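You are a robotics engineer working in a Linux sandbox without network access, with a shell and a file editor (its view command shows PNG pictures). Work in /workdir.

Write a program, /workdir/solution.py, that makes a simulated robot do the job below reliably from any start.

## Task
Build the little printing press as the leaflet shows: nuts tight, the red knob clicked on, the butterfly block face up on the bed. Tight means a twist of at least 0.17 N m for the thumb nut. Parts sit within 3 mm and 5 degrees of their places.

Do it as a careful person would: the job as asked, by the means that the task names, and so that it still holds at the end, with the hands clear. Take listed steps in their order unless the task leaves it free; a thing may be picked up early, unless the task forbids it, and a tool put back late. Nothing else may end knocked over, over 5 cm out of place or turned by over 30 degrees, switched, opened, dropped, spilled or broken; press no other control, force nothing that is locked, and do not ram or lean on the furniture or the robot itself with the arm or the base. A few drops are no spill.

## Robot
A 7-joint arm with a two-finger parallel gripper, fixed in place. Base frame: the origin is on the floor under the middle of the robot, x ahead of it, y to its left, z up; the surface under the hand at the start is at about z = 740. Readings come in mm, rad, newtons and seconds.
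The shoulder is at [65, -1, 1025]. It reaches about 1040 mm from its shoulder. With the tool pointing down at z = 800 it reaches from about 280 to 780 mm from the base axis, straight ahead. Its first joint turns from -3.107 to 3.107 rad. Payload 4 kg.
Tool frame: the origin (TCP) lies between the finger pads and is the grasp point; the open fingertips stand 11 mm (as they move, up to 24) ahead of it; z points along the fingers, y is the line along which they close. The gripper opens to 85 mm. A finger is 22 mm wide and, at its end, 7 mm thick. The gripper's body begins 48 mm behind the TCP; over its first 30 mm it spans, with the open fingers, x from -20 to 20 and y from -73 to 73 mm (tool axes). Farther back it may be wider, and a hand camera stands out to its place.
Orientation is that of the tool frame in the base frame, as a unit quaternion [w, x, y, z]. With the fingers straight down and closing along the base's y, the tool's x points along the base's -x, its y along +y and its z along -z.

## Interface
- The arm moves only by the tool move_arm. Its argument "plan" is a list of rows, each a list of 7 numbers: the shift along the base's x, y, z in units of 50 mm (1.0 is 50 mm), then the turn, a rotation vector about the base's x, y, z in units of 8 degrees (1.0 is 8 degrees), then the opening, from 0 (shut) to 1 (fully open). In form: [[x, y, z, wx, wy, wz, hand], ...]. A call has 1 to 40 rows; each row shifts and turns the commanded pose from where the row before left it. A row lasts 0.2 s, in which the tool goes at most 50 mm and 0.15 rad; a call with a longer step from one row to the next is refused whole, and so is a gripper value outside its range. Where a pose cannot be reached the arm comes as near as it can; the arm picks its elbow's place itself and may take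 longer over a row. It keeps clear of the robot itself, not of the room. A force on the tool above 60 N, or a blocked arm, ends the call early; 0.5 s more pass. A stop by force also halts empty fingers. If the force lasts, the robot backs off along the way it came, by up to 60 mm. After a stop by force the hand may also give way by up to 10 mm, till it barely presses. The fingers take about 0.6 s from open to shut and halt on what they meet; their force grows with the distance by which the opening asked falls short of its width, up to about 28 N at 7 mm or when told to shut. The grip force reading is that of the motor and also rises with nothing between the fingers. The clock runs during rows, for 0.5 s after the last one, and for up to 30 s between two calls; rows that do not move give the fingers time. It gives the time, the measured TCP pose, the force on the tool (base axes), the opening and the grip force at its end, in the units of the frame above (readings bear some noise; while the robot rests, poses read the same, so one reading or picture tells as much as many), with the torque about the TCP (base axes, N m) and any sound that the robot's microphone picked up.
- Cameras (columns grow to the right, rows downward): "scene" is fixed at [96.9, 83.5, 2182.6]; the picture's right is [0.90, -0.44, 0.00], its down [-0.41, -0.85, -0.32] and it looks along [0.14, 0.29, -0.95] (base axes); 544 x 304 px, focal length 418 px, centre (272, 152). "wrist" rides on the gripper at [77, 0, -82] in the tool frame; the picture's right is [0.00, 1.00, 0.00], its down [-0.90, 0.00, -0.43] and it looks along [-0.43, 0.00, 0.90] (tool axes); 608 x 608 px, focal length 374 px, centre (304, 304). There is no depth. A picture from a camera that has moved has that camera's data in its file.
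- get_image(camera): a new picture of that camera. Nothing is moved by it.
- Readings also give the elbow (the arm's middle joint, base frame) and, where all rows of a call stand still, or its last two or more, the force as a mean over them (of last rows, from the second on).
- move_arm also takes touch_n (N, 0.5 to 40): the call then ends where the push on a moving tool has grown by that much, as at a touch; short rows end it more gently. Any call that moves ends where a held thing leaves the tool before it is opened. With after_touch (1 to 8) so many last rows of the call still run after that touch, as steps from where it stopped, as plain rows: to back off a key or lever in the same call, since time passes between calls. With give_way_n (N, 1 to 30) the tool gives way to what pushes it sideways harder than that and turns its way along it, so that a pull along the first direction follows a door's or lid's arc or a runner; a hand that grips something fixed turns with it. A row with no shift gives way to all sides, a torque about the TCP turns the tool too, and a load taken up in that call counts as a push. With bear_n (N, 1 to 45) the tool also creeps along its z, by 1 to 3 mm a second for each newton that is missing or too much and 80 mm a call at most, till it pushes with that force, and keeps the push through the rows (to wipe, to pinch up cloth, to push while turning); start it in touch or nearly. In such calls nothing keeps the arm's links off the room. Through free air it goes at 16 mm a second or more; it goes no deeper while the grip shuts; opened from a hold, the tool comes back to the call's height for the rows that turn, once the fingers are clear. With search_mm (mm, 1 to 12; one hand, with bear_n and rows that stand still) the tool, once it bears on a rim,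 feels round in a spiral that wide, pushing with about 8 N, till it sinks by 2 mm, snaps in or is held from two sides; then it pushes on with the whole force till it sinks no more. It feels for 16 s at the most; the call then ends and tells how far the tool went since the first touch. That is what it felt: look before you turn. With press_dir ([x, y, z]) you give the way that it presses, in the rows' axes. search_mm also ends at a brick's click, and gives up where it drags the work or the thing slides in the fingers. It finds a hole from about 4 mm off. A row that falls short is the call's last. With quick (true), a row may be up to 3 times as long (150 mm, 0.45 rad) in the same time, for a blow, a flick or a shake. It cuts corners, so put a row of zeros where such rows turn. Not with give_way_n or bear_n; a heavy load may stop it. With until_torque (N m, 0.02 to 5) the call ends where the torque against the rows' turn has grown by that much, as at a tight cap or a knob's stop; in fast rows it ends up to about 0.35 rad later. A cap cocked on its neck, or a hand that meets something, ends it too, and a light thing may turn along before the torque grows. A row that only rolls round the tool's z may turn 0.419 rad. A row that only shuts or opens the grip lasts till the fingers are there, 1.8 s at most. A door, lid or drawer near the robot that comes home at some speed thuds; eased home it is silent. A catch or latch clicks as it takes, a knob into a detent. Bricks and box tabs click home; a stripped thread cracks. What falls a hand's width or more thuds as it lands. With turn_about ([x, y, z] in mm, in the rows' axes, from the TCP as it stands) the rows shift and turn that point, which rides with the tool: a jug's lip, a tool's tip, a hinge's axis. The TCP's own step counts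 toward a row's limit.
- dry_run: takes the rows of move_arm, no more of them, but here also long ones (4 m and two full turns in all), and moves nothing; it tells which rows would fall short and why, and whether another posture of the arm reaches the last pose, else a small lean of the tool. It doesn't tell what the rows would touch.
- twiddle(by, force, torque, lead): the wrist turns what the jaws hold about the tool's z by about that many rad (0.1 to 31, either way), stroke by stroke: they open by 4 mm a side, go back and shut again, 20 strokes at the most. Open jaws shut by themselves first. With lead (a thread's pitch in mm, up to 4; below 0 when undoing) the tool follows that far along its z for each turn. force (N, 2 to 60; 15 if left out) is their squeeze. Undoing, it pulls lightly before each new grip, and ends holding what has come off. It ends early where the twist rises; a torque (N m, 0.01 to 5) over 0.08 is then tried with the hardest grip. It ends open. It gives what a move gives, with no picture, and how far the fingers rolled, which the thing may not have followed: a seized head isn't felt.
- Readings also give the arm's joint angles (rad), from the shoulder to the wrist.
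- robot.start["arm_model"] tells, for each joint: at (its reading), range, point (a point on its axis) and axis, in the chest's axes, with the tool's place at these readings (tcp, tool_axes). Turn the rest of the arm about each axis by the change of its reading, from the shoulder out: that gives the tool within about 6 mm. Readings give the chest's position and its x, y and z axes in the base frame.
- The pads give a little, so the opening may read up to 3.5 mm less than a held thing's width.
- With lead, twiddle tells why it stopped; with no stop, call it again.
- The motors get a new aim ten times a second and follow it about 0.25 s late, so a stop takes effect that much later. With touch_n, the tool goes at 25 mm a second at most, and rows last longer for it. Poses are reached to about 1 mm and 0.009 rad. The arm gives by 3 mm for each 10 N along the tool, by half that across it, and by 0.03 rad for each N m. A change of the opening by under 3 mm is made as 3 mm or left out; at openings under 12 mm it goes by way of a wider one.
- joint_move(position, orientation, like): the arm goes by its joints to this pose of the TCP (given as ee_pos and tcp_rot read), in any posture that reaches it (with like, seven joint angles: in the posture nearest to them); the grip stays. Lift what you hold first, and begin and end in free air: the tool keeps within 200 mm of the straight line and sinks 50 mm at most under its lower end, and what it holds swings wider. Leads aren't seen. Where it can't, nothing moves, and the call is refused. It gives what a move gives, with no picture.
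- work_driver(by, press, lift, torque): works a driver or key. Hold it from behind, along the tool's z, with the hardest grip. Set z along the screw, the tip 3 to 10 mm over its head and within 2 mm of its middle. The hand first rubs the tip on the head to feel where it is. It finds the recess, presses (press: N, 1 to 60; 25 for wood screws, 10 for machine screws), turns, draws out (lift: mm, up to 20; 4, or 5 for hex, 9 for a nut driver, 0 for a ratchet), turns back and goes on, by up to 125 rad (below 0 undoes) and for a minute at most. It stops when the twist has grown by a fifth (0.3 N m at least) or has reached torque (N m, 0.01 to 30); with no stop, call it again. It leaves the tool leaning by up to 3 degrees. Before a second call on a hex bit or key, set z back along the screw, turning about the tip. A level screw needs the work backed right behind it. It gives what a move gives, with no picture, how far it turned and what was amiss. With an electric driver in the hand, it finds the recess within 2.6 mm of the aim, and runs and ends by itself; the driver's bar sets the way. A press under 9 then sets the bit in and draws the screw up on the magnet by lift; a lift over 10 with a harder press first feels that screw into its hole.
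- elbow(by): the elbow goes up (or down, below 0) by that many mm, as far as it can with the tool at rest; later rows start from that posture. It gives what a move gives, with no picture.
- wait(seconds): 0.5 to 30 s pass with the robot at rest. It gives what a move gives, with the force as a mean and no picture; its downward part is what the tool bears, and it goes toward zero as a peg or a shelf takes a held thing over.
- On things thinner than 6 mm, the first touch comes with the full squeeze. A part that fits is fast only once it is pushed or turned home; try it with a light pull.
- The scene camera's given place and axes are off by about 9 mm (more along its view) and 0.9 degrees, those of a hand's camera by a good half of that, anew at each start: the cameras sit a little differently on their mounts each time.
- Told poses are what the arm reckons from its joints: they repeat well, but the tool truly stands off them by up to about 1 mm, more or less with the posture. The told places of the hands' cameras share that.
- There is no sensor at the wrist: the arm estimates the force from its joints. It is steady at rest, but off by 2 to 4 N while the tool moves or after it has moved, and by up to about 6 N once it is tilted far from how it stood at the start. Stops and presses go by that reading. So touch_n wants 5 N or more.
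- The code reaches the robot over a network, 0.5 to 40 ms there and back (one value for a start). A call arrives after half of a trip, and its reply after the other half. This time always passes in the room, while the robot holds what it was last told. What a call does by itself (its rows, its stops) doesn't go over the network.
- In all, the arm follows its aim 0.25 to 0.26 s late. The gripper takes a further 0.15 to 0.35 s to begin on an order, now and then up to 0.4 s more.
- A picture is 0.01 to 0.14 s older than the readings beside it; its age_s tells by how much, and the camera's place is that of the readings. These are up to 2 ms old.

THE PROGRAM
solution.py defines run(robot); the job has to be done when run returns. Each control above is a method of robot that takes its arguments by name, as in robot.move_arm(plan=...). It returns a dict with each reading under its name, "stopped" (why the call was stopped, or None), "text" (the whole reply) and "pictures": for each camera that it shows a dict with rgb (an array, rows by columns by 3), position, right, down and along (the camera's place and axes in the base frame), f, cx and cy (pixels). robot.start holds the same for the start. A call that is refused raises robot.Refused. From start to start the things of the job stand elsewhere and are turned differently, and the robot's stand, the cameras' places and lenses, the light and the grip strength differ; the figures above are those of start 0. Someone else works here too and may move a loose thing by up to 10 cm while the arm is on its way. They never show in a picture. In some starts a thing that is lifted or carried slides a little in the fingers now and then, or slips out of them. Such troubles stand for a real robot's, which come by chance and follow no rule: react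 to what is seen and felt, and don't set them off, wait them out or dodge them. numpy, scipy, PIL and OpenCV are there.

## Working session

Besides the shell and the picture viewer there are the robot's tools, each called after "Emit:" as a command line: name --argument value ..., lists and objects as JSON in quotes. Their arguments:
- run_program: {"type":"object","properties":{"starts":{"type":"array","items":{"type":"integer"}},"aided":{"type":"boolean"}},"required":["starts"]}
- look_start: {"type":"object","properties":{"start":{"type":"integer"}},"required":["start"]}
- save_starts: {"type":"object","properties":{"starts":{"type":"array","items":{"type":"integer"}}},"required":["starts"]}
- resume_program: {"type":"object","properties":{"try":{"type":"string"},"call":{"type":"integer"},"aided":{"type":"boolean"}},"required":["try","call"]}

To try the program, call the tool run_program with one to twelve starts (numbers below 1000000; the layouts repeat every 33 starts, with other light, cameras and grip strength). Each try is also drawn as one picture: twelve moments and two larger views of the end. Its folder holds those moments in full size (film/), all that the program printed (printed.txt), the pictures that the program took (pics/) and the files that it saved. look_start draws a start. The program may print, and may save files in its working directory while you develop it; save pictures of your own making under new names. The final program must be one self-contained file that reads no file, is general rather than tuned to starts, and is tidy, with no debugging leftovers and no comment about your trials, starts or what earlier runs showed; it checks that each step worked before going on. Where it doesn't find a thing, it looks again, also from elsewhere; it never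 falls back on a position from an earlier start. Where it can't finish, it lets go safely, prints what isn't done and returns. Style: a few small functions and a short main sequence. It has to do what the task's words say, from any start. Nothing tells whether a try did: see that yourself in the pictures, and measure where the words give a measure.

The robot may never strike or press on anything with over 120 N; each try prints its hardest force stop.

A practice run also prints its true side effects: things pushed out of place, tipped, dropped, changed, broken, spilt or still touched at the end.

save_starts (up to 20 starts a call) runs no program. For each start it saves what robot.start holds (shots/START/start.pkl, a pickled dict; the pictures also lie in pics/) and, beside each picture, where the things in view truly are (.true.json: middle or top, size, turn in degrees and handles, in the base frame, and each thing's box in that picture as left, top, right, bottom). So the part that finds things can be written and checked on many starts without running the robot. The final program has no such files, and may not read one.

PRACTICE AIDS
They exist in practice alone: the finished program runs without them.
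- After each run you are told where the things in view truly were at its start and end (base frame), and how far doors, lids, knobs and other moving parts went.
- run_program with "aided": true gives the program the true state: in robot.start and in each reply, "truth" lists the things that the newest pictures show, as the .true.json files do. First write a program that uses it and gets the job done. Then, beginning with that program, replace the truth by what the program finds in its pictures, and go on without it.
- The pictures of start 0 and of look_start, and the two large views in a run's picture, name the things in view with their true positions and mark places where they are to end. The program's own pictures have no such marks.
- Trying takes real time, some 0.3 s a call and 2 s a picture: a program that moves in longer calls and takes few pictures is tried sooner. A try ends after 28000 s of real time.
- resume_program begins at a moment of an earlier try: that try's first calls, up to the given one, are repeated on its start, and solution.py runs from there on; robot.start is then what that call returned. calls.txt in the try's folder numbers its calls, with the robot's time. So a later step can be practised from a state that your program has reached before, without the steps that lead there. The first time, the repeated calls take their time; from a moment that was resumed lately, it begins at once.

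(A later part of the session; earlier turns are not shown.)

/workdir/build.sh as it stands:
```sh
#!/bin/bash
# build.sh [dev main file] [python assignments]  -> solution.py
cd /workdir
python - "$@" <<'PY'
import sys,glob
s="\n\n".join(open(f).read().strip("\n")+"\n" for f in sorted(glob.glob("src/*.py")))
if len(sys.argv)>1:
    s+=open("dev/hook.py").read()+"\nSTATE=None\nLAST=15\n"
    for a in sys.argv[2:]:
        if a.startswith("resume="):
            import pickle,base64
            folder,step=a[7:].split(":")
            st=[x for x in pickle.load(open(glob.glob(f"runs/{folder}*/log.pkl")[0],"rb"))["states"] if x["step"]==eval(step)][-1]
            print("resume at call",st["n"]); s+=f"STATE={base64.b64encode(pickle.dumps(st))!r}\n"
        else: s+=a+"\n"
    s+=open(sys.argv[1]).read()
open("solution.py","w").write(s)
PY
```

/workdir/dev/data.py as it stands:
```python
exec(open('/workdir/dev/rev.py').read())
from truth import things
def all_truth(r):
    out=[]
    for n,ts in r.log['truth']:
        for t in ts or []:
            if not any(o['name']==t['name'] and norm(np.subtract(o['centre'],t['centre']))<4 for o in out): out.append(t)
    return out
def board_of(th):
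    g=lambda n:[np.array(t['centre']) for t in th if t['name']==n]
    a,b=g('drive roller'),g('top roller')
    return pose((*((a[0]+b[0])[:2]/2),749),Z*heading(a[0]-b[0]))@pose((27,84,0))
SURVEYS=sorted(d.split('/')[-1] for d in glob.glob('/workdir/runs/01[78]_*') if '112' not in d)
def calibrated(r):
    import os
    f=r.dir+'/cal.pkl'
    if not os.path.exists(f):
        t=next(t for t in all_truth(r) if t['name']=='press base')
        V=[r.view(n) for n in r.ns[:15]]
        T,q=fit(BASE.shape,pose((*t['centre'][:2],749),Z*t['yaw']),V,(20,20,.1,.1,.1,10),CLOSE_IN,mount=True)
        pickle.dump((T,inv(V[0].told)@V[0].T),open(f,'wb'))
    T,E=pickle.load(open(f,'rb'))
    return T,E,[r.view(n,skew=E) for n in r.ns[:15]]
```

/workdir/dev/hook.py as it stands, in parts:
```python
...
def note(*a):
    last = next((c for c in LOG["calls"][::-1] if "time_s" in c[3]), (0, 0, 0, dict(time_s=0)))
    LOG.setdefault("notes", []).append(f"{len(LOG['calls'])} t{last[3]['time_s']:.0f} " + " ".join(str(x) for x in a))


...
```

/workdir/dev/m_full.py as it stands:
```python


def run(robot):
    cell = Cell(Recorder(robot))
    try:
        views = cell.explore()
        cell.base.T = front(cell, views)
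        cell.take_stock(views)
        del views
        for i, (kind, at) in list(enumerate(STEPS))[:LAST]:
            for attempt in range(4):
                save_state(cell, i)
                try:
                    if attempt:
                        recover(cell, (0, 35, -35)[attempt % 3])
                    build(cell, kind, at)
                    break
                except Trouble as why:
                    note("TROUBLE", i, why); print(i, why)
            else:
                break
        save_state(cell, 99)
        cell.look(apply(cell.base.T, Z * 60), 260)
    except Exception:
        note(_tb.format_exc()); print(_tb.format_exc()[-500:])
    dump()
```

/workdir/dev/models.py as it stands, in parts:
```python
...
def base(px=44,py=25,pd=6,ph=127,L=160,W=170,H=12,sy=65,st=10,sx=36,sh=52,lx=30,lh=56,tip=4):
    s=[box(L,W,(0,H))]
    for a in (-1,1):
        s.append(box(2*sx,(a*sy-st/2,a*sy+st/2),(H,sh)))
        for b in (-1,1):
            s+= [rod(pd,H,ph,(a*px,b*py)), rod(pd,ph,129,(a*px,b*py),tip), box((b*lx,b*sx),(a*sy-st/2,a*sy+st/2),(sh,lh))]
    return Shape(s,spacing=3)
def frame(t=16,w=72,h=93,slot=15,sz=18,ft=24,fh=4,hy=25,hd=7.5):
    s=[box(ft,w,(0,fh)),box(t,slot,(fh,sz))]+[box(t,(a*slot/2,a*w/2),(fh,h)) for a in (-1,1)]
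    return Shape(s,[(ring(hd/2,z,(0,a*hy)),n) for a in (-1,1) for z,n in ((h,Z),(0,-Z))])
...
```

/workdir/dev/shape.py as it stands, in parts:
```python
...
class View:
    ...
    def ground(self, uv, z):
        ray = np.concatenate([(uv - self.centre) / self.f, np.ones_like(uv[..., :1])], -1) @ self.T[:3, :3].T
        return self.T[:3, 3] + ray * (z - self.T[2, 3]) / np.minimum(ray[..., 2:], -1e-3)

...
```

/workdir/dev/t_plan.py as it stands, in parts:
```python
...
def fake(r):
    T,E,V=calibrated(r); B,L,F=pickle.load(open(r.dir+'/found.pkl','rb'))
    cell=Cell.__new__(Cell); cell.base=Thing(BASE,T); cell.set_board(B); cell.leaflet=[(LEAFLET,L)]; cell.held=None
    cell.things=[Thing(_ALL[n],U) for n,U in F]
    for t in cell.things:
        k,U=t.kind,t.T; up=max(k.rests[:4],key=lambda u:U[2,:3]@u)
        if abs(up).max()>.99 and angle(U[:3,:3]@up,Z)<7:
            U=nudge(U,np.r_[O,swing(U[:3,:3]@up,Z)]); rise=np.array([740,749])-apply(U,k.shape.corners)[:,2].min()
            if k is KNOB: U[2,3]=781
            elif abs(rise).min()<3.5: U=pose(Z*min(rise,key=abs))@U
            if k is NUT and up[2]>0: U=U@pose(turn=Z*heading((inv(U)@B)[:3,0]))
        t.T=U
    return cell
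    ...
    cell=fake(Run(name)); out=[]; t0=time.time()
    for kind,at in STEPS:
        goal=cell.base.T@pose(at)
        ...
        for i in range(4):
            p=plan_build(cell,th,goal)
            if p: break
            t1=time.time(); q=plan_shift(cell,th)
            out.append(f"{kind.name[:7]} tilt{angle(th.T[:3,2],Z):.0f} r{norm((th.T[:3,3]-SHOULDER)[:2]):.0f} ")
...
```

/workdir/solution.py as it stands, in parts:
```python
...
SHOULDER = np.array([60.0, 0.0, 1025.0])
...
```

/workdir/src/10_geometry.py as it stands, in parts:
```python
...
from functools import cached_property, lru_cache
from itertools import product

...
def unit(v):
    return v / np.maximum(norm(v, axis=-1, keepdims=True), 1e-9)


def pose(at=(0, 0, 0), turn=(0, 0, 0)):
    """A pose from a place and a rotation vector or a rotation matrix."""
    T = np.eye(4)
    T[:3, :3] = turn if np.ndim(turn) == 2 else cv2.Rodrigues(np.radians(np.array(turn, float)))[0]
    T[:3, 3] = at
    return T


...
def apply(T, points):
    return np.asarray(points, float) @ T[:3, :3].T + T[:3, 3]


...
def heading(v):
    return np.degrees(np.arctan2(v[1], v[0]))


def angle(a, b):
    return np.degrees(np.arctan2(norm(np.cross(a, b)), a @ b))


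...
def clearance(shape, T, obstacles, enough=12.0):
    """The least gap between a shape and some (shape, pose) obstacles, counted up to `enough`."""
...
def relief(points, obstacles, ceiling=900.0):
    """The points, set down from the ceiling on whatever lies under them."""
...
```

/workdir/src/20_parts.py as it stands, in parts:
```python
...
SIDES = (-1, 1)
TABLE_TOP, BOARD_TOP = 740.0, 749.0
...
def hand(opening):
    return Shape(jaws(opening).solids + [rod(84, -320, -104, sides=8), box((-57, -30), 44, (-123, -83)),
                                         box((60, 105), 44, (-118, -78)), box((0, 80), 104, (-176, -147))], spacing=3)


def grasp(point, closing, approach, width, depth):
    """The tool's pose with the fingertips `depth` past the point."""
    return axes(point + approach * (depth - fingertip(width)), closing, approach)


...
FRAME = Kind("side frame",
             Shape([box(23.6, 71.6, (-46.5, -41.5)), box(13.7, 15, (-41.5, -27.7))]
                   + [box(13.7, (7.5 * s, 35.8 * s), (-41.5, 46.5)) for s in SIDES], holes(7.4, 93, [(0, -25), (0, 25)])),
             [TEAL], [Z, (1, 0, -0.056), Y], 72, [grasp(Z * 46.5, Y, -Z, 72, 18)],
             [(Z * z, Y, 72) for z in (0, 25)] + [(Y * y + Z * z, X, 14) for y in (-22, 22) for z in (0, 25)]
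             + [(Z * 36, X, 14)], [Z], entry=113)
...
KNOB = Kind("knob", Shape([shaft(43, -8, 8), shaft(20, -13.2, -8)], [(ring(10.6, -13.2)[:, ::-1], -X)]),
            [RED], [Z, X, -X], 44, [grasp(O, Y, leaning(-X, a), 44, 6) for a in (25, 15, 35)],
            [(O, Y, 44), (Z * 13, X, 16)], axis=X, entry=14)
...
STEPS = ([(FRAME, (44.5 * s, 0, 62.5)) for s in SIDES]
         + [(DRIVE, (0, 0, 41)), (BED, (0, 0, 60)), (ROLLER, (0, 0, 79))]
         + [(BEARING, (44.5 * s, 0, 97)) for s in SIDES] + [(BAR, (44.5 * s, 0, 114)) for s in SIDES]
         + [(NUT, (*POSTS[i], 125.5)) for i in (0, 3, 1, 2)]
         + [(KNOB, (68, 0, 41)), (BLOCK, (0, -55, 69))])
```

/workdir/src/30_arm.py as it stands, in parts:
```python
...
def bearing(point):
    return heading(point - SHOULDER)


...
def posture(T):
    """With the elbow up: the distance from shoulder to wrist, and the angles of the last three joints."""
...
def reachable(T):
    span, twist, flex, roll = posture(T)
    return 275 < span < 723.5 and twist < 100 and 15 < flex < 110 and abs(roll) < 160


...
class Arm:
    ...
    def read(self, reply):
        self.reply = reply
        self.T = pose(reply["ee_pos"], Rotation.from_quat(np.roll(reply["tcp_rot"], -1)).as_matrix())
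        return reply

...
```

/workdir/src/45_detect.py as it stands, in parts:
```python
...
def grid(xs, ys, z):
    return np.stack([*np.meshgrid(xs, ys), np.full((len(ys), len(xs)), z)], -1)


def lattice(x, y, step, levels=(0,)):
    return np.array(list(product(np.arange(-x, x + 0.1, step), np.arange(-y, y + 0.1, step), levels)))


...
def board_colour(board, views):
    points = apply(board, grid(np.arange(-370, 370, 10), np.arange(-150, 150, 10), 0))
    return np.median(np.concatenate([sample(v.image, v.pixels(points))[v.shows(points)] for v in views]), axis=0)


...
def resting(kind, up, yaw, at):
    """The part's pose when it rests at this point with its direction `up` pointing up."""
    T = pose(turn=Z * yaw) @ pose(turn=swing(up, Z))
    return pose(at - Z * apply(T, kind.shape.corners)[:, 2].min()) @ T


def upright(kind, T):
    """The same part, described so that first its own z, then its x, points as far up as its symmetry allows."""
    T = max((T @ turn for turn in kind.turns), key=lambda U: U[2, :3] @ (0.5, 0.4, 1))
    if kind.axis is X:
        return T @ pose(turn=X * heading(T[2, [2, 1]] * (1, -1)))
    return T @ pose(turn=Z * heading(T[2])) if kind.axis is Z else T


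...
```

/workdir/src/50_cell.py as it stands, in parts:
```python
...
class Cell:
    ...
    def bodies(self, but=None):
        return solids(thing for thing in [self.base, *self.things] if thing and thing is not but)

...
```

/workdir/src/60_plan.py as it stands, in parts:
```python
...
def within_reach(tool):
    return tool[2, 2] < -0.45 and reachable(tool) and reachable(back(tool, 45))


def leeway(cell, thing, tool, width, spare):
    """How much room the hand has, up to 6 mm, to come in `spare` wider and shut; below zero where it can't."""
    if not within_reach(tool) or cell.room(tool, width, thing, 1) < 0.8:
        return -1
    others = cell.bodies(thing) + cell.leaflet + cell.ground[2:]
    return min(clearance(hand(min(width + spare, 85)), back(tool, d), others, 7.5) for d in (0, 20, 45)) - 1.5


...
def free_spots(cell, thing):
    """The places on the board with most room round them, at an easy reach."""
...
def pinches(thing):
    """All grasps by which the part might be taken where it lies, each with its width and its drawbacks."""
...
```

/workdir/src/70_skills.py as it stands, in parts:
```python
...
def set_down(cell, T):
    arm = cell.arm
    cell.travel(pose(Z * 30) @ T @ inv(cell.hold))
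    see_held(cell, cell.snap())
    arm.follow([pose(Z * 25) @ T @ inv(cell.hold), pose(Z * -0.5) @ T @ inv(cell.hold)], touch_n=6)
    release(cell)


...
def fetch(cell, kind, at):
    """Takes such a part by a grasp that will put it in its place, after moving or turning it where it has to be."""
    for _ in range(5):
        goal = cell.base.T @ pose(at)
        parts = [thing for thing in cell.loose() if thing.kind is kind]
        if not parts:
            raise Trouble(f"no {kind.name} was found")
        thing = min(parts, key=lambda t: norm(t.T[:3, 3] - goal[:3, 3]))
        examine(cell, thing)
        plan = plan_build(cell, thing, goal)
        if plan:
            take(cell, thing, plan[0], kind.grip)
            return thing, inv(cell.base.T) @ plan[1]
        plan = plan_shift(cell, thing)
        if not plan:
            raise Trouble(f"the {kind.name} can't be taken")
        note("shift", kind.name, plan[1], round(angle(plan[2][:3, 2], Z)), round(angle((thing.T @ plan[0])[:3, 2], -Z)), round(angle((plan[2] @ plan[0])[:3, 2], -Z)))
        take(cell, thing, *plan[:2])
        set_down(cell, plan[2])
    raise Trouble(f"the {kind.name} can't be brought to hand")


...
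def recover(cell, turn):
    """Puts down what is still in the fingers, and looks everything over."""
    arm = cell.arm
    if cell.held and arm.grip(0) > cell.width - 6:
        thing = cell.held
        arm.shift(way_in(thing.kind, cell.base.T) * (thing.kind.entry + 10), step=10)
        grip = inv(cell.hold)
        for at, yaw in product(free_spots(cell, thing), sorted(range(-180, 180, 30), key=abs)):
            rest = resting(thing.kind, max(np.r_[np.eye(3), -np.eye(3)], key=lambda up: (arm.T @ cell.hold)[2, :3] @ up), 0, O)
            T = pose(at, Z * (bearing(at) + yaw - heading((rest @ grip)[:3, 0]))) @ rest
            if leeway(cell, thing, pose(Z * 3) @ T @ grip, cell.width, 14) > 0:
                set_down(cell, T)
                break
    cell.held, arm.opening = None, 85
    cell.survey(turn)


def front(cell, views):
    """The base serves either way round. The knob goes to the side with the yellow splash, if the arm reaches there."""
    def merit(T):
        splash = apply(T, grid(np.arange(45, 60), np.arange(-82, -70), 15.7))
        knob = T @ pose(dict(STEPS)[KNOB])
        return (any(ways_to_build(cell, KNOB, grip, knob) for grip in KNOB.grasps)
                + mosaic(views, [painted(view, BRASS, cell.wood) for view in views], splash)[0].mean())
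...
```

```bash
            th.T=upright(kind,q[2]); th.T[2,3]+=749-apply(th.T,kind.shape.corners)[:,2].min()
            if kind is NUT and th.T[2,2]>.9: th.T=pose(th.T[:3,3])
        th.place=pose(at); th.T=goal
    print(name,round(time.time()-t0),' | '.join(out),flush=True)
E
(OMP_NUM_THREADS=1 python dev/t_plan.py 0 > /tmp/o0 2>&1 & OMP_NUM_THREADS=1 python dev/t_plan.py 1 > /tmp/o1 2>&1; wait); cat /tmp/o0 /tmp/o1
```

```text
017_start100 204 side fr tilt0 r776 NONE [-21. 158.  46.] | side fr tilt0 r781 NONE [219. 127.  46.] | bridge  tilt0 r624 w72 lean0/0 ->0 d3 a0 (0s) | thumb n tilt0 r741 w23 lean5/5 ->0 d3 a-0 (1s) | butterf tilt0 r633 w46 lean0/0 ->0 d3 a0 (0s)
017_start105 4 side fr tilt0 r743 w72 lean10/10 ->0 d12 a-0 (1s) | bridge  tilt0 r798 w72 lean20/20 ->0 d1 a3 (0s) | thumb n tilt90 r731 w13 lean5/5 ->90 d8 a-0 (0s) | thumb n tilt90 r566 w23 lean30/60 ->0 d1 a-6 (1s)
017_start107 3 bridge  tilt90 r648 w10 lean0/0 ->90 d3 a-0 (0s) | bridge  tilt90 r542 w72 lean55/35 ->0 d-1 a-3 (0s)
018_start109 5 thumb n tilt0 r739 w23 lean5/5 ->0 d3 a0 (1s) | thumb n tilt80 r746 w23 lean10/0 ->90 d8 a0 (0s) | thumb n tilt90 r563 w23 lean0/0 ->90 d8 a0 (1s) | thumb n tilt90 r563 w23 lean0/0 ->90 d8 a-0 (1s) | thumb n tilt90 r563 w23 lean0/0 ->90 d8 a0 (0s)
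018_start116 3 side fr tilt0 r738 w14 lean5/5 ->0 d10 a22 (0s) | thumb n tilt30 r511 w23 lean30/0 ->0 d5 a0 (1s)
018_start119 5 bearing tilt90 r285 w22 lean5/5 ->90 d8 a4 (0s) | bearing tilt90 r597 w22 lean0/0 ->90 d8 a4 (0s) | bearing tilt90 r597 w22 lean0/0 ->90 d8 a4 (0s) | bearing tilt90 r597 w22 lean0/0 ->90 d8 a4 (0s) | bridge  tilt0 r734 w14 lean5/5 ->0 d3 a-0 (0s) | thumb n tilt0 r739 w23 lean5/5 ->0 d3 a-0 (1s)
018_start128 6 bearing tilt90 r678 w22 lean15/15 ->90 d6 a-4 (0s) | bearing tilt90 r576 w22 lean0/0 ->90 d8 a-4 (0s) | bearing tilt90 r576 w22 lean0/0 ->90 d8 a-4 (0s) | bearing tilt90 r576 w22 lean0/0 ->90 d8 a-4 (0s) | bridge  tilt22 r757 w72 lean30/51 ->0 d1 a-6 (0s) | thumb n tilt90 r499 w23 lean30/60 ->0 d1 a-6 (1s) | knob tilt0 r440 w44 lean0/0 ->0 d12 a-0 (1s) | knob tilt0 r576 w44 lean0/0 ->0 d12 a0 (0s) | knob tilt0 r576 w44 lean0/0 ->0 d12 a0 (0s) | knob tilt0 r576 w44 lean0/0 ->0 d12 a0 (0s)
018_start130 5 side fr tilt0 r745 w72 lean10/10 ->0 d12 a-0 (1s) | side fr tilt0 r737 w72 lean5/5 ->0 d12 a-0 (0s) | bearing tilt0 r779 w21 lean15/15 ->0 d4 a-1 (0s) | thumb n tilt35 r706 w23 lean2/35 ->0 d3 a6 (1s)
017_start104 3 bearing tilt90 r768 w21 lean15/15 ->90 d6 a-4 (0s) | bearing tilt90 r609 w21 lean0/0 ->90 d8 a-4 (0s) | bearing tilt90 r609 w21 lean0/0 ->90 d8 a-4 (0s) | bearing tilt90 r609 w21 lean0/0 ->90 d8 a-4 (0s) | bridge  tilt0 r768 w72 lean15/15 ->0 d1 a0 (0s)
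017_start106 2 bearing tilt0 r765 w21 lean10/10 ->0 d1 a-1 (0s) | thumb n tilt36 r726 w23 lean5/41 ->0 d5 a6 (0s)
017_start111 2 bearing tilt71 r703 w21 lean1/19 ->90 d4 a-4 (0s) | bearing tilt90 r593 w21 lean0/0 ->90 d8 a-4 (0s) | bearing tilt90 r593 w21 lean0/0 ->90 d8 a-4 (0s) | bearing tilt90 r593 w21 lean0/0 ->90 d8 a-4 (0s)
018_start110 4 side fr tilt0 r728 w14 lean0/0 ->0 d12 a22 (1s) | bridge  tilt89 r818 w72 lean55/34 ->0 d-1 a-3 (0s) | bridge  tilt0 r528 w72 lean0/0 ->0 d3 a-0 (0s) | thumb n tilt0 r723 w23 lean5/5 ->0 d3 a-0 (1s) | butterf tilt0 r741 w46 lean5/5 ->0 d3 a0 (0s) | butterf tilt0 r602 w46 lean0/0 ->0 d3 a-0 (0s) | butterf tilt0 r602 w46 lean0/0 ->0 d3 a-0 (0s) | butterf tilt0 r602 w46 lean0/0 ->0 d3 a-0 (0s)
018_start117 3 side fr tilt81 r732 w72 lean10/1 ->90 d8 a-0 (0s) | side fr tilt90 r598 w72 lean30/60 ->0 d5 a-0 (0s) | bridge  tilt11 r768 w14 lean12/18 ->0 d3 a-6 (0s) | thumb n tilt0 r794 w23 lean15/15 ->0 d3 a3 (0s) | butterf tilt0 r489 w46 lean0/0 ->0 d3 a0 (0s) | butterf tilt0 r563 w46 lean0/0 ->0 d3 a-0 (0s) | butterf tilt0 r563 w46 lean0/0 ->0 d3 a-0 (0s) | butterf tilt0 r563 w46 lean0/0 ->0 d3 a-0 (0s)
018_start126 4 side fr tilt0 r791 w14 lean10/10 ->0 d8 a22 (0s) | top rol tilt0 r409 w30 lean0/0 ->0 d3 a-0 (0s) | bridge  tilt74 r671 w72 lean3/16 ->90 d1 a-0 (0s) | bridge  tilt90 r544 w10 lean0/0 ->90 d5 a-0 (0s) | bridge  tilt90 r544 w72 lean55/35 ->0 d-1 a-3 (0s) | bridge  tilt24 r586 w72 lean21/3 ->0 d3 a0 (0s) | knob tilt0 r648 w44 lean0/0 ->0 d12 a-0 (0s)
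018_start129 3 thumb n tilt90 r357 w13 lean0/0 ->90 d8 a-3 (1s) | thumb n tilt90 r583 w23 lean30/60 ->0 d1 a-6 (1s) | thumb n tilt36 r675 w23 lean2/36 ->0 d3 a6 (0s)
```

```bash
cd /workdir && cat > /tmp/a.py <<'E'
__name__='x'
exec(open('/workdir/dev/t_plan.py').read())
cell=fake(Run('017_start100'))
th=[t for t in cell.things if t.kind is FRAME][0]
print([apply(inv(cell.board),p).round() for p in free_spots(cell,th)])
for t in cell.things: print(t.kind.name,apply(inv(cell.board),t.T[:3,3]).round())
P=sorted(pinches(th),key=lambda p:p[2]); print(len(P))
t0=time.time()
for g,w,c in P[:5]: print(w,round(c,1),leeway(cell,th,th.T@g,w,14),angle((th.T@g)[:3,2],-Z))
print(time.time()-t0)
g,w,c=P[0]; rest=resting(FRAME,Z,0,O)
for at in free_spots(cell,th):
    o=[]
    for yaw in range(-180,180,60):
        T = pose(at, Z * (bearing(at) + yaw - heading((rest @ g)[:3, 0]))) @ rest
        o.append((int(within_reach(T@g)),round(clearance(FRAME.shape, T, cell.bodies(th) + cell.ground[2:], 25)),round(leeway(cell,th,T@g,w,14))))
    print(o)
E
OMP_NUM_THREADS=1 python /tmp/a.py
```

```text
[array([ 290., -130.,    0.]), array([-350., -110.,    0.]), array([-210., -130.,    0.]), array([-190.,  -50.,    0.]), array([ 210., -130.,    0.])]
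side frame [-21. 158.  46.]
side frame [219. 127.  46.]
top roller [-260.  -84.   25.]
bed [-135.  -60.    4.]
bridge bar [253.  12.   5.]
bridge bar [-250.  -39.    5.]
knob [345. -83.  32.]
butterfly block [186. -18.   5.]
drive roller [199. -84.  25.]
bearing block [-289.   28.   11.]
thumb nut [299.  52.   6.]
bearing block [ 155. -147.   11.]
thumb nut [-356.    2.    7.]
thumb nut [-313. -155.    7.]
thumb nut [384. -41.   6.]
3780
72 1.5 6.0 15.000000000000451
72 1.5 6.0 15.000000000000451
72 1.5 6.0 15.000000000000451
72 1.5 6.0 15.000000000000451
72 2.0 6.0 20.00000000000033
0.20995759963989258
[(0, 12, -1), (1, 10, -1), (1, 16, 6), (1, 12, 5), (1, 10, -2), (1, 16, 6)]
[(0, 5, -1), (1, 11, 6), (1, 7, 6), (1, 5, 4), (1, 11, 6), (1, 7, 6)]
[(0, 9, -1), (1, 3, 5), (1, -4, -1), (1, 9, 6), (1, 3, -1), (1, -4, -1)]
[(0, -4, -1), (1, 1, 6), (1, -5, 6), (1, -4, -1), (1, 1, -1), (1, -5, 6)]
[(0, -2, -1), (1, -4, 4), (1, -9, -1), (1, -2, 2), (1, -4, 3), (1, -9, -1)]
```

```bash
cd /workdir && cat > src/60_plan.py <<'E'
# ---------------------------------------------------------------- choosing grasps

FACES = np.r_[np.eye(3), -np.eye(3)]


def back(tool, distance):
    return tool @ pose(-Z * distance)


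def opening_for(width):
    return min(width + 14, 85)


def within_reach(tool):
    return tool[2, 2] < -0.45 and reachable(tool) and reachable(back(tool, 45))


def leeway(cell, thing, tool, width):
    """How much room the hand has, up to 6 mm, to come in open and to shut there; below zero where it can't."""
    if not within_reach(tool) or cell.room(tool, width, thing, 1) < 0.8:
        return -1
    others = cell.bodies(thing) + cell.leaflet + cell.ground[2:]
    return min(clearance(hand(opening_for(width)), back(tool, d), others, 7.5) for d in (0, 20, 45)) - 1.5


def way_in(kind, base):
    """The direction from which a part goes into its place."""
    return base[:3, 0] if kind is KNOB else Z


def ways_to_build(kind, grip, goal):
    """The poses in which the part fills its place and that the arm reaches with this grasp."""
    spins = [pose(turn=Z * a) for a in range(0, 360, 30)] if kind.axis is Z else kind.turns
    hover = pose(way_in(kind, goal) * (kind.entry + 20))
    targets = [goal @ spin for spin in spins if spin[2, 2] > 0]
    return [T for T in targets if within_reach(T @ grip) and reachable(hover @ T @ grip)]


def plan_build(cell, thing, T, goal):
    """The best grasp that takes the part from the pose T into its place, and the pose that it gets there."""
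    kind, options = thing.kind, []
    for grip in kind.grasps if T[2, 2] > 0.995 else ():
        targets = ways_to_build(kind, grip, goal)
        room = leeway(cell, thing, T @ grip, kind.grip) if targets else -1
        if room > 0:
            target = min(targets, key=lambda U: abs(posture(U @ grip)[3]))
            if cell.room(target @ grip, kind.grip + 6, thing, 1) > 0:
                cost = abs(posture(target @ grip)[3]) / 60 + abs(posture(T @ grip)[3]) / 100 - room
                options.append((cost, grip, target))
    return min(options, key=lambda option: option[0])[1:] if options else None


def free_spots(cell, thing):
    """The places on the board with most room round them, at an easy reach."""
    points = apply(cell.board, grid(np.arange(-400, 401, 5), np.arange(-175, 176, 5), 0))
    rise = relief(points, cell.ground + cell.bodies(thing))[..., 2] - BOARD_TOP
    gap, wide = (5 * cv2.distanceTransform(np.uint8(flat), cv2.DIST_L2, 5) for flat in (abs(rise) < 1, rise < 45))
    stretch = abs(norm((points - SHOULDER)[..., :2], axis=2) - 520)
    score = np.minimum(gap, wide - 30).clip(max=70) - stretch / 20 - np.maximum(stretch - 140, 0)
    score[gap < thing.kind.size / 3] = -999
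    for _ in range(5):
        best = points.reshape(-1, 3)[score.argmax()]
        score[norm(points - best, axis=2) < 50] = -999
        yield best


def places(cell, thing, grip, width, rest):
    """Free places at which the hand can leave the part lying as in the pose `rest`."""
    for at, yaw in product(free_spots(cell, thing), sorted(range(-180, 180, 30), key=abs)):
        T = pose(at, Z * (bearing(at) + yaw - heading((rest @ grip)[:3, 0]))) @ rest
        if (within_reach(T @ grip) and clearance(thing.kind.shape, T, cell.bodies(thing) + cell.ground[2:], 15) >= 15
                and leeway(cell, thing, T @ grip, width) > 4):
            yield T


def pinches(kind, T):
    """The grasps within reach for a part that lies in the pose T, each with its width and its drawbacks."""
    up = T[2, :3]
    for (point, closing, width), side, lean in product(kind.pinches, SIDES, range(-60, 61, 5)):
        approach = apply(pose(turn=closing * lean), unit(closing * (up @ closing) - up))
        if abs(up @ closing) < 0.45 and within_reach(T @ grasp(point, closing * side, approach, width, 0)):
            cost = abs(lean) / 10 + 10 * abs(up @ closing) + norm(point) / 10 + 3 * (width != kind.grip)
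            for depth, aside in product((12, 8, 5, 3, 1, -1), (0, -3, 3, -6, 6)):
                grip = grasp(point, closing * side, approach, width, depth) @ pose(X * aside)
                yield grip, width, cost + abs(aside) / 3 + 0.8 * max(6 - depth, 0)


def shifts(cell, thing, T, least):
    """Grasps that lift the part from the pose T, with poses to lay it down in that are more upright than `least`."""
    ground = relief(T[:3, 3] + lattice(15, 15, 15), cell.ground[:2])[:, 2].min()
    rests, options = [resting(thing.kind, up, 0, O) for up in FACES if up[2] > least], []
    for grip, width, cost in pinches(thing.kind, T):
        corners = apply(grip, hand(width).corners)
        for rest in rests if apply(T, corners)[:, 2].min() > ground + 1 else ():
            drop, (_, closing, approach) = max(1.2 - apply(rest, corners)[:, 2].min(), 0), rest[2, :3] @ grip[:3, :3]
            if abs(closing) < 0.1 and approach < -0.45 and drop < 3.5:
                options.append((cost + drop - 100 * rest[2, 2], grip, width, pose(Z * drop) @ rest))
    for _, grip, width, rest in sorted(options, key=lambda option: option[0]):
        if leeway(cell, thing, T @ grip, width) > 0:
            yield grip, width, rest


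def plan_shift(cell, thing, T, goal, least=-2):
    """A grasp, its width, and a free place to set the part down at, from where it can be righted or built in."""
    for grip, width, rest in islice(shifts(cell, thing, T, least), 6):
        for place in islice(places(cell, thing, grip, width, rest), 16):
            lying = upright(thing.kind, pose(-Z * (apply(rest, thing.kind.shape.corners)[:, 2].min())) @ place)
            if plan_build(cell, thing, lying, goal) or plan_shift(cell, thing, lying, goal, lying[2, 2] + 0.5):
                return grip, width, place
    return None
E
sed -i 's/from itertools import product/from itertools import islice, product/' src/10_geometry.py
python - <<'E'
s=open('/workdir/dev/t_plan.py').read()
s=s.replace("plan_build(cell,th,goal)","plan_build(cell,th,th.T,goal)").replace("plan_shift(cell,th)","plan_shift(cell,th,th.T,goal)")
s=s.replace("    for kind,at in STEPS:","    cell.wood=board_colour(cell.board,cell.V[:8]); b0=cell.base.T; cell.base.T=front(cell,cell.V); out.append('flip' if b0[:3,0]@cell.base.T[:3,0]<0 else '')\n    for kind,at in STEPS:")
s=s.replace("cell.held=None","cell.held=None; cell.V=V")
open('/workdir/dev/t_plan.py','w').write(s)
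s=open('/workdir/src/70_skills.py').read()
s=s.replace("plan_build(cell, thing, goal)","plan_build(cell, thing, thing.T, goal)").replace("plan_shift(cell, thing)","plan_shift(cell, thing, thing.T, goal)").replace("ways_to_build(cell, ","ways_to_build(")
a=s.index("        grip = inv(cell.hold)\n        for at, yaw"); b=s.index("    cell.held, arm.opening = None, 85")
s=s[:a]+'''        rest = resting(thing.kind, max(FACES, key=lambda up: (arm.T @ cell.hold)[2, :3] @ up), 0, Z * 2)
        for place in islice(places(cell, thing, inv(cell.hold), cell.width, rest), 1):
            set_down(cell, place)
'''+s[b:]
open('/workdir/src/70_skills.py','w').write(s)
E
(OMP_NUM_THREADS=1 timeout 550 python dev/t_plan.py 0 > /tmp/o0 2>&1 & OMP_NUM_THREADS=1 timeout 550 python dev/t_plan.py 1 > /tmp/o1 2>&1; wait); cat /tmp/o0 /tmp/o1
```

```text
017_start100 8  | side fr tilt0 r776 w72 lean15/15 ->0 d12 a-0 (1s) | side fr tilt0 r781 w14 lean10/10 ->0 d8 a22 (1s) | bridge  tilt0 r624 w72 lean0/0 ->0 d3 a0 (1s) | thumb n tilt0 r741 w23 lean5/5 ->0 d3 a-0 (1s) | butterf tilt0 r633 w46 lean0/0 ->0 d3 a0 (0s)
017_start105 5  | side fr tilt0 r743 w72 lean10/10 ->0 d12 a-0 (1s) | bridge  tilt0 r798 w72 lean20/20 ->0 d1 a3 (0s) | thumb n tilt90 r731 w23 lean5/5 ->90 d8 a0 (1s) | thumb n tilt90 r520 w23 lean30/60 ->0 d1 a-6 (1s)
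017_start107 3  | bridge  tilt90 r648 w10 lean0/0 ->90 d3 a-0 (1s) | bridge  tilt90 r520 w72 lean55/35 ->0 d-1 a-3 (0s)
018_start109 6  | thumb n tilt0 r739 w23 lean5/5 ->0 d3 a0 (1s) | thumb n tilt80 r746 w23 lean10/0 ->90 d8 a0 (1s) | thumb n tilt90 r520 w23 lean30/60 ->0 d1 a-6 (1s)
018_start116 4  | side fr tilt0 r738 w14 lean5/5 ->0 d10 a22 (0s) | thumb n tilt30 r511 w23 lean30/0 ->0 d5 a0 (2s)
018_start119 5  | bearing tilt90 r285 w22 lean5/5 ->90 d8 a4 (0s) | bearing tilt90 r521 w22 lean30/60 ->0 d1 a-3 (0s) | bridge  tilt0 r734 w14 lean5/5 ->0 d3 a-0 (0s) | thumb n tilt0 r739 w23 lean5/5 ->0 d3 a-0 (1s)
018_start128 4 flip | bearing tilt90 r678 w22 lean15/15 ->90 d6 a-4 (0s) | bearing tilt90 r521 w22 lean30/60 ->0 d1 a-3 (0s) | bridge  tilt22 r757 w14 lean32/31 ->0 d1 a6 (0s) | thumb n tilt90 r499 w23 lean30/60 ->0 d1 a-6 (1s)
018_start130 5  | side fr tilt0 r745 w72 lean10/10 ->0 d12 a-0 (1s) | side fr tilt0 r737 w72 lean5/5 ->0 d12 a-0 (0s) | bearing tilt0 r779 w21 lean15/15 ->0 d4 a-1 (0s) | thumb n tilt35 r706 w23 lean2/35 ->0 d3 a6 (1s)
017_start104 4  | bearing tilt90 r768 w21 lean15/15 ->90 d6 a-4 (0s) | bearing tilt90 r522 w21 lean30/60 ->0 d3 a-3 (0s) | bridge  tilt0 r768 w14 lean15/15 ->0 d1 a0 (0s)
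017_start106 4  | bearing tilt0 r765 w21 lean10/10 ->0 d1 a-1 (0s) | thumb n tilt36 r726 w23 lean5/41 ->0 d5 a6 (1s)
017_start111 3  | bearing tilt71 r703 w21 lean1/19 ->90 d4 a-4 (0s) | bearing tilt90 r520 w21 lean30/60 ->0 d3 a-3 (0s)
018_start110 6  | side fr tilt0 r728 w72 lean15/15 ->0 d12 a0 (1s) | bridge  tilt89 r818 w72 lean55/34 ->0 d-1 a-3 (0s) | bridge  tilt0 r528 w72 lean0/0 ->0 d3 a-0 (1s) | thumb n tilt0 r723 w23 lean5/5 ->0 d3 a-0 (1s) | butterf tilt0 r741 w46 lean5/5 ->0 d3 a0 (0s)
018_start117 5  | side fr tilt81 r732 w72 lean10/1 ->90 d8 a-0 (1s) | side fr tilt90 r578 w72 lean30/60 ->0 d5 a-0 (0s) | bridge  tilt11 r768 w14 lean12/18 ->0 d3 a-6 (0s) | thumb n tilt0 r794 w23 lean15/15 ->0 d3 a3 (1s) | butterf tilt0 r489 w46 lean0/0 ->0 d3 a0 (0s)
018_start126 8  | side fr tilt0 r791 w14 lean10/10 ->0 d8 a22 (1s) | top rol tilt0 r409 w30 lean0/0 ->0 d3 a-0 (1s) | bridge  tilt74 r671 w72 lean3/16 ->90 d1 a-0 (2s) | bridge  tilt90 r520 w72 lean55/35 ->0 d-1 a-3 (0s) | bridge  tilt24 r586 w14 lean23/7 ->0 d3 a0 (0s) | knob tilt0 r648 w44 lean0/0 ->0 d12 a-0 (1s)
018_start129 7  | thumb n tilt90 r357 w13 lean0/0 ->90 d8 a-3 (2s) | thumb n tilt90 r520 w23 lean30/60 ->0 d1 a-6 (1s) | thumb n tilt36 r675 w23 lean2/36 ->0 d3 a6 (1s)
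```

```bash
cd /workdir
./build.sh dev/m_full.py && python -c "import ast;ast.parse(open('solution.py').read())" && python -m pyflakes solution.py 2>/dev/null | head
```

```text
(no output)
```

Emit:
run_program --starts '[103,112,101,118]'

```text
start 103: the program ran to its end; ended at 30 s after 20 calls; force stops 0; side effects: none; picture: runs/019_start103/film.png
truly, at the start (base frame, mm): press base middle [390.0, 375.0, 813.0], turned -45.0 degrees; side frame middle [248.0, 569.0, 795.0], turned -129.0 degrees; bearing block middle [267.0, 630.0, 760.0], turned -150.0 degrees; bridge bar middle [234.0, 694.0, 754.0], turned -15.0 degrees; side frame middle [580.0, 247.0, 795.0], turned 77.0 degrees; bearing block middle [485.0, 57.0, 760.0], turned 51.0 degrees; bridge bar middle [507.0, 179.0, 754.0], turned -128.0 degrees; drive roller middle [454.0, 149.0, 774.0], turned -135.0 degrees; top roller middle [125.0, 478.0, 774.0], turned -135.0 degrees; press bed middle [231.0, 407.0, 753.0], turned -43.0 degrees; butterfly printing block middle [443.0, 247.0, 754.0], turned -51.0 degrees; thumb nut middle [29.0, 617.0, 746.0], turned -3.0 degrees; thumb nut middle [361.0, 614.0, 746.0], turned -128.0 degrees; thumb nut middle [621.0, 88.0, 755.0], turned 105.0 degrees; thumb nut middle [401.0, 117.0, 755.0], turned -175.0 degrees; drive knob middle [552.0, 53.0, 781.0], turned -135.0 degrees
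truly, at the end (base frame, mm): press base middle [390.0, 375.0, 813.0], turned -45.0 degrees; side frame middle [248.0, 569.0, 795.0], turned -129.0 degrees; bearing block middle [267.0, 630.0, 760.0], turned -150.0 degrees; bridge bar middle [234.0, 694.0, 754.0], turned -15.0 degrees; side frame middle [580.0, 247.0, 795.0], turned 77.0 degrees; bearing block middle [485.0, 57.0, 760.0], turned 51.0 degrees; bridge bar middle [507.0, 179.0, 754.0], turned -128.0 degrees; drive roller middle [454.0, 149.0, 774.0], turned -135.0 degrees; top roller middle [125.0, 478.0, 774.0], turned -135.0 degrees; press bed middle [231.0, 407.0, 753.0], turned -43.0 degrees; butterfly printing block middle [443.0, 247.0, 754.0], turned -51.0 degrees; thumb nut middle [29.0, 617.0, 746.0], turned -3.0 degrees; thumb nut middle [361.0, 614.0, 746.0], turned -128.0 degrees; thumb nut middle [621.0, 88.0, 755.0], turned 105.0 degrees; thumb nut middle [401.0, 117.0, 755.0], turned -175.0 degrees; drive knob middle [552.0, 53.0, 781.0], turned -135.0 degrees
Traceback (most recent call last):
  File "solution.py", line 1220, in run
    views = cell.explore()
  File "solution.py", line 765, in explore
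    self.base = self.find_base(views)
                ~~~~~~~~~~~~~~^^^^^^^
  File "solution.py", line 755, in find_base
    raise Trouble("the base wasn't found")
<run_path>.Trouble: the base wasn't found

start 112: the program ran to its end; ended at 3 s after 2 calls; force stops 0; side effects: none; picture: runs/019_start112/film.png
truly, at the start (base frame, mm): press base middle [380.0, 375.0, 813.0], turned -45.0 degrees; side frame middle [274.0, 587.0, 795.0], turned 37.0 degrees; bearing block middle [162.0, 510.0, 760.0], turned -100.0 degrees; bridge bar middle [200.0, 761.0, 747.0], turned 167.0 degrees; side frame middle [594.0, 267.0, 795.0], turned 75.0 degrees; bearing block middle [674.0, 156.0, 760.0], turned 55.0 degrees; bridge bar middle [697.0, 222.0, 754.0], turned -171.0 degrees; drive roller middle [444.0, 148.0, 774.0], turned -136.0 degrees; top roller middle [115.0, 479.0, 774.0], turned -136.0 degrees; press bed middle [221.0, 407.0, 753.0], turned -43.0 degrees; butterfly printing block middle [516.0, 202.0, 754.0], turned 54.0 degrees; thumb nut middle [68.0, 605.0, 755.0], turned -170.0 degrees; thumb nut middle [66.0, 404.0, 752.0], turned 73.0 degrees; thumb nut middle [343.0, 147.0, 755.0], turned 127.0 degrees; thumb nut middle [488.0, 22.0, 755.0], turned 99.0 degrees; drive knob middle [541.0, 52.0, 781.0], turned -135.0 degrees
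truly, at the end (base frame, mm): press base middle [380.0, 375.0, 813.0], turned -45.0 degrees; side frame middle [274.0, 587.0, 795.0], turned 37.0 degrees; bearing block middle [162.0, 510.0, 760.0], turned -100.0 degrees; bridge bar middle [200.0, 761.0, 747.0], turned 167.0 degrees; side frame middle [594.0, 267.0, 795.0], turned 75.0 degrees; bearing block middle [674.0, 156.0, 760.0], turned 55.0 degrees; bridge bar middle [697.0, 222.0, 754.0], turned -171.0 degrees; drive roller middle [444.0, 148.0, 774.0], turned -136.0 degrees; top roller middle [115.0, 479.0, 774.0], turned -136.0 degrees; press bed middle [221.0, 407.0, 753.0], turned -43.0 degrees; butterfly printing block middle [516.0, 202.0, 754.0], turned 54.0 degrees; thumb nut middle [68.0, 605.0, 755.0], turned -170.0 degrees; thumb nut middle [66.0, 404.0, 752.0], turned 73.0 degrees; thumb nut middle [343.0, 147.0, 755.0], turned 127.0 degrees; thumb nut middle [488.0, 22.0, 755.0], turned 99.0 degrees; drive knob middle [541.0, 52.0, 781.0], turned -135.0 degrees
.robot.joint_move(position=T[:3, 3].tolist(), orientation=turn.tolist(), like=like.tolist()))
              ~~~~~~~~~~~~~~~~~~~~~^^^^^^^^^^^^^^^^^^^^^^^^^^^^^^^^^^^^^^^^^^^^^^^^^^^^^^^^^^^^^^^^^^^^^^^^^^^
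  File "solution.py", line 1150, in call
    r = f(**k)
           ~~~~~~~~~~~~^^
Refused: it found no way there; nothing moved

start 101: the program ran to its end; ended at 288 s after 127 calls; force stops 0; side effects: none; picture: runs/019_start101/film.png
truly, at the start (base frame, mm): press base middle [487.0, 430.0, 813.0], turned 137.0 degrees; side frame middle [553.0, 531.0, 795.0], turned 43.0 degrees; bearing block middle [282.0, 669.0, 760.0], turned 72.0 degrees; bridge bar middle [256.0, 728.0, 754.0], turned 133.0 degrees; side frame middle [576.0, 289.0, 795.0], turned 40.0 degrees; bearing block middle [562.0, 115.0, 760.0], turned -158.0 degrees; bridge bar middle [712.0, 351.0, 754.0], turned -129.0 degrees; drive roller middle [529.0, 222.0, 774.0], turned -134.0 degrees; top roller middle [187.0, 539.0, 774.0], turned -134.0 degrees; press bed middle [295.0, 472.0, 753.0], turned -41.0 degrees; butterfly printing block middle [606.0, 51.0, 754.0], turned -162.0 degrees; thumb nut middle [102.0, 557.0, 755.0], turned 143.0 degrees; thumb nut middle [363.0, 295.0, 755.0], turned 130.0 degrees; thumb nut middle [428.0, 231.0, 755.0], turned 29.0 degrees; thumb nut middle [453.0, 189.0, 755.0], turned -147.0 degrees; drive knob middle [630.0, 130.0, 781.0], turned -133.0 degrees
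truly, at the end (base frame, mm): press base middle [487.0, 430.0, 813.0], turned 137.0 degrees; side frame middle [548.0, 530.0, 795.0], turned 43.0 degrees; bearing block middle [282.0, 669.0, 760.0], turned 72.0 degrees; bridge bar middle [256.0, 728.0, 754.0], turned 133.0 degrees; side frame middle [518.0, 399.0, 811.0], turned -43.0 degrees; bearing block middle [562.0, 115.0, 760.0], turned -158.0 degrees; bridge bar middle [712.0, 351.0, 754.0], turned -129.0 degrees; drive roller middle [529.0, 222.0, 774.0], turned -132.0 degrees; top roller middle [187.0, 539.0, 774.0], turned -132.0 degrees; press bed middle [295.0, 472.0, 753.0], turned -41.0 degrees; butterfly printing block middle [606.0, 51.0, 754.0], turned -162.0 degrees; thumb nut middle [102.0, 557.0, 755.0], turned 143.0 degrees; thumb nut middle [363.0, 295.0, 755.0], turned 130.0 degrees; thumb nut middle [428.0, 231.0, 755.0], turned 29.0 degrees; thumb nut middle [453.0, 189.0, 755.0], turned -147.0 degrees; drive knob middle [630.0, 130.0, 781.0], turned -133.0 degrees
1 the arm didn't get to its aim (None)
1 the fingers missed the side frame
1 the arm didn't get to its aim (None)
1 the arm didn't get to its aim (None)

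start 118: the program ran to its end; ended at 328 s after 128 calls; force stops 0; side effects: press frame1 is still touched; picture: runs/019_start118/film.png
truly, at the start (base frame, mm): press base middle [496.0, 411.0, 813.0], turned -45.0 degrees; side frame middle [477.0, 560.0, 795.0], turned -28.0 degrees; bearing block middle [272.0, 758.0, 751.0], turned 18.0 degrees; bridge bar middle [165.0, 471.0, 754.0], turned 42.0 degrees; side frame middle [655.0, 383.0, 795.0], turned -70.0 degrees; bearing block middle [677.0, 321.0, 760.0], turned -85.0 degrees; bridge bar middle [785.0, 259.0, 754.0], turned 131.0 degrees; drive roller middle [561.0, 184.0, 774.0], turned -135.0 degrees; top roller middle [231.0, 514.0, 774.0], turned -136.0 degrees; press bed middle [337.0, 443.0, 753.0], turned -43.0 degrees; butterfly printing block middle [731.0, 274.0, 754.0], turned -41.0 degrees; thumb nut middle [160.0, 585.0, 755.0], turned 41.0 degrees; thumb nut middle [361.0, 310.0, 755.0], turned 98.0 degrees; thumb nut middle [635.0, 281.0, 755.0], turned -66.0 degrees; thumb nut middle [692.0, 63.0, 755.0], turned 157.0 degrees; drive knob middle [658.0, 88.0, 781.0], turned -135.0 degrees
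truly, at the end (base frame, mm): press base middle [496.0, 411.0, 813.0], turned -45.0 degrees; side frame middle [464.0, 442.0, 811.0], turned 135.0 degrees; bearing block middle [272.0, 758.0, 751.0], turned 18.0 degrees; bridge bar middle [165.0, 471.0, 754.0], turned 42.0 degrees; side frame middle [495.0, 410.0, 955.0], turned 44.0 degrees; bearing block middle [677.0, 321.0, 760.0], turned -85.0 degrees; drive roller middle [560.0, 184.0, 774.0], turned -135.0 degrees; top roller middle [231.0, 514.0, 774.0], turned -135.0 degrees; press bed middle [337.0, 443.0, 753.0], turned -43.0 degrees; thumb nut middle [160.0, 585.0, 755.0], turned 41.0 degrees; thumb nut middle [361.0, 310.0, 755.0], turned 98.0 degrees; thumb nut middle [635.0, 281.0, 755.0], turned -66.0 degrees; drive knob middle [658.0, 88.0, 781.0], turned -135.0 degrees; press board middle [474.0, 390.0, 753.0], turned -45.0 degrees; press leaflet middle [746.0, 568.0, 873.0], turned -55.0 degrees
1 the arm didn't get to its aim (None)
1 the arm didn't get to its aim (None)
1 the fingers missed the side frame
1 the arm didn't get to its aim (None)
```

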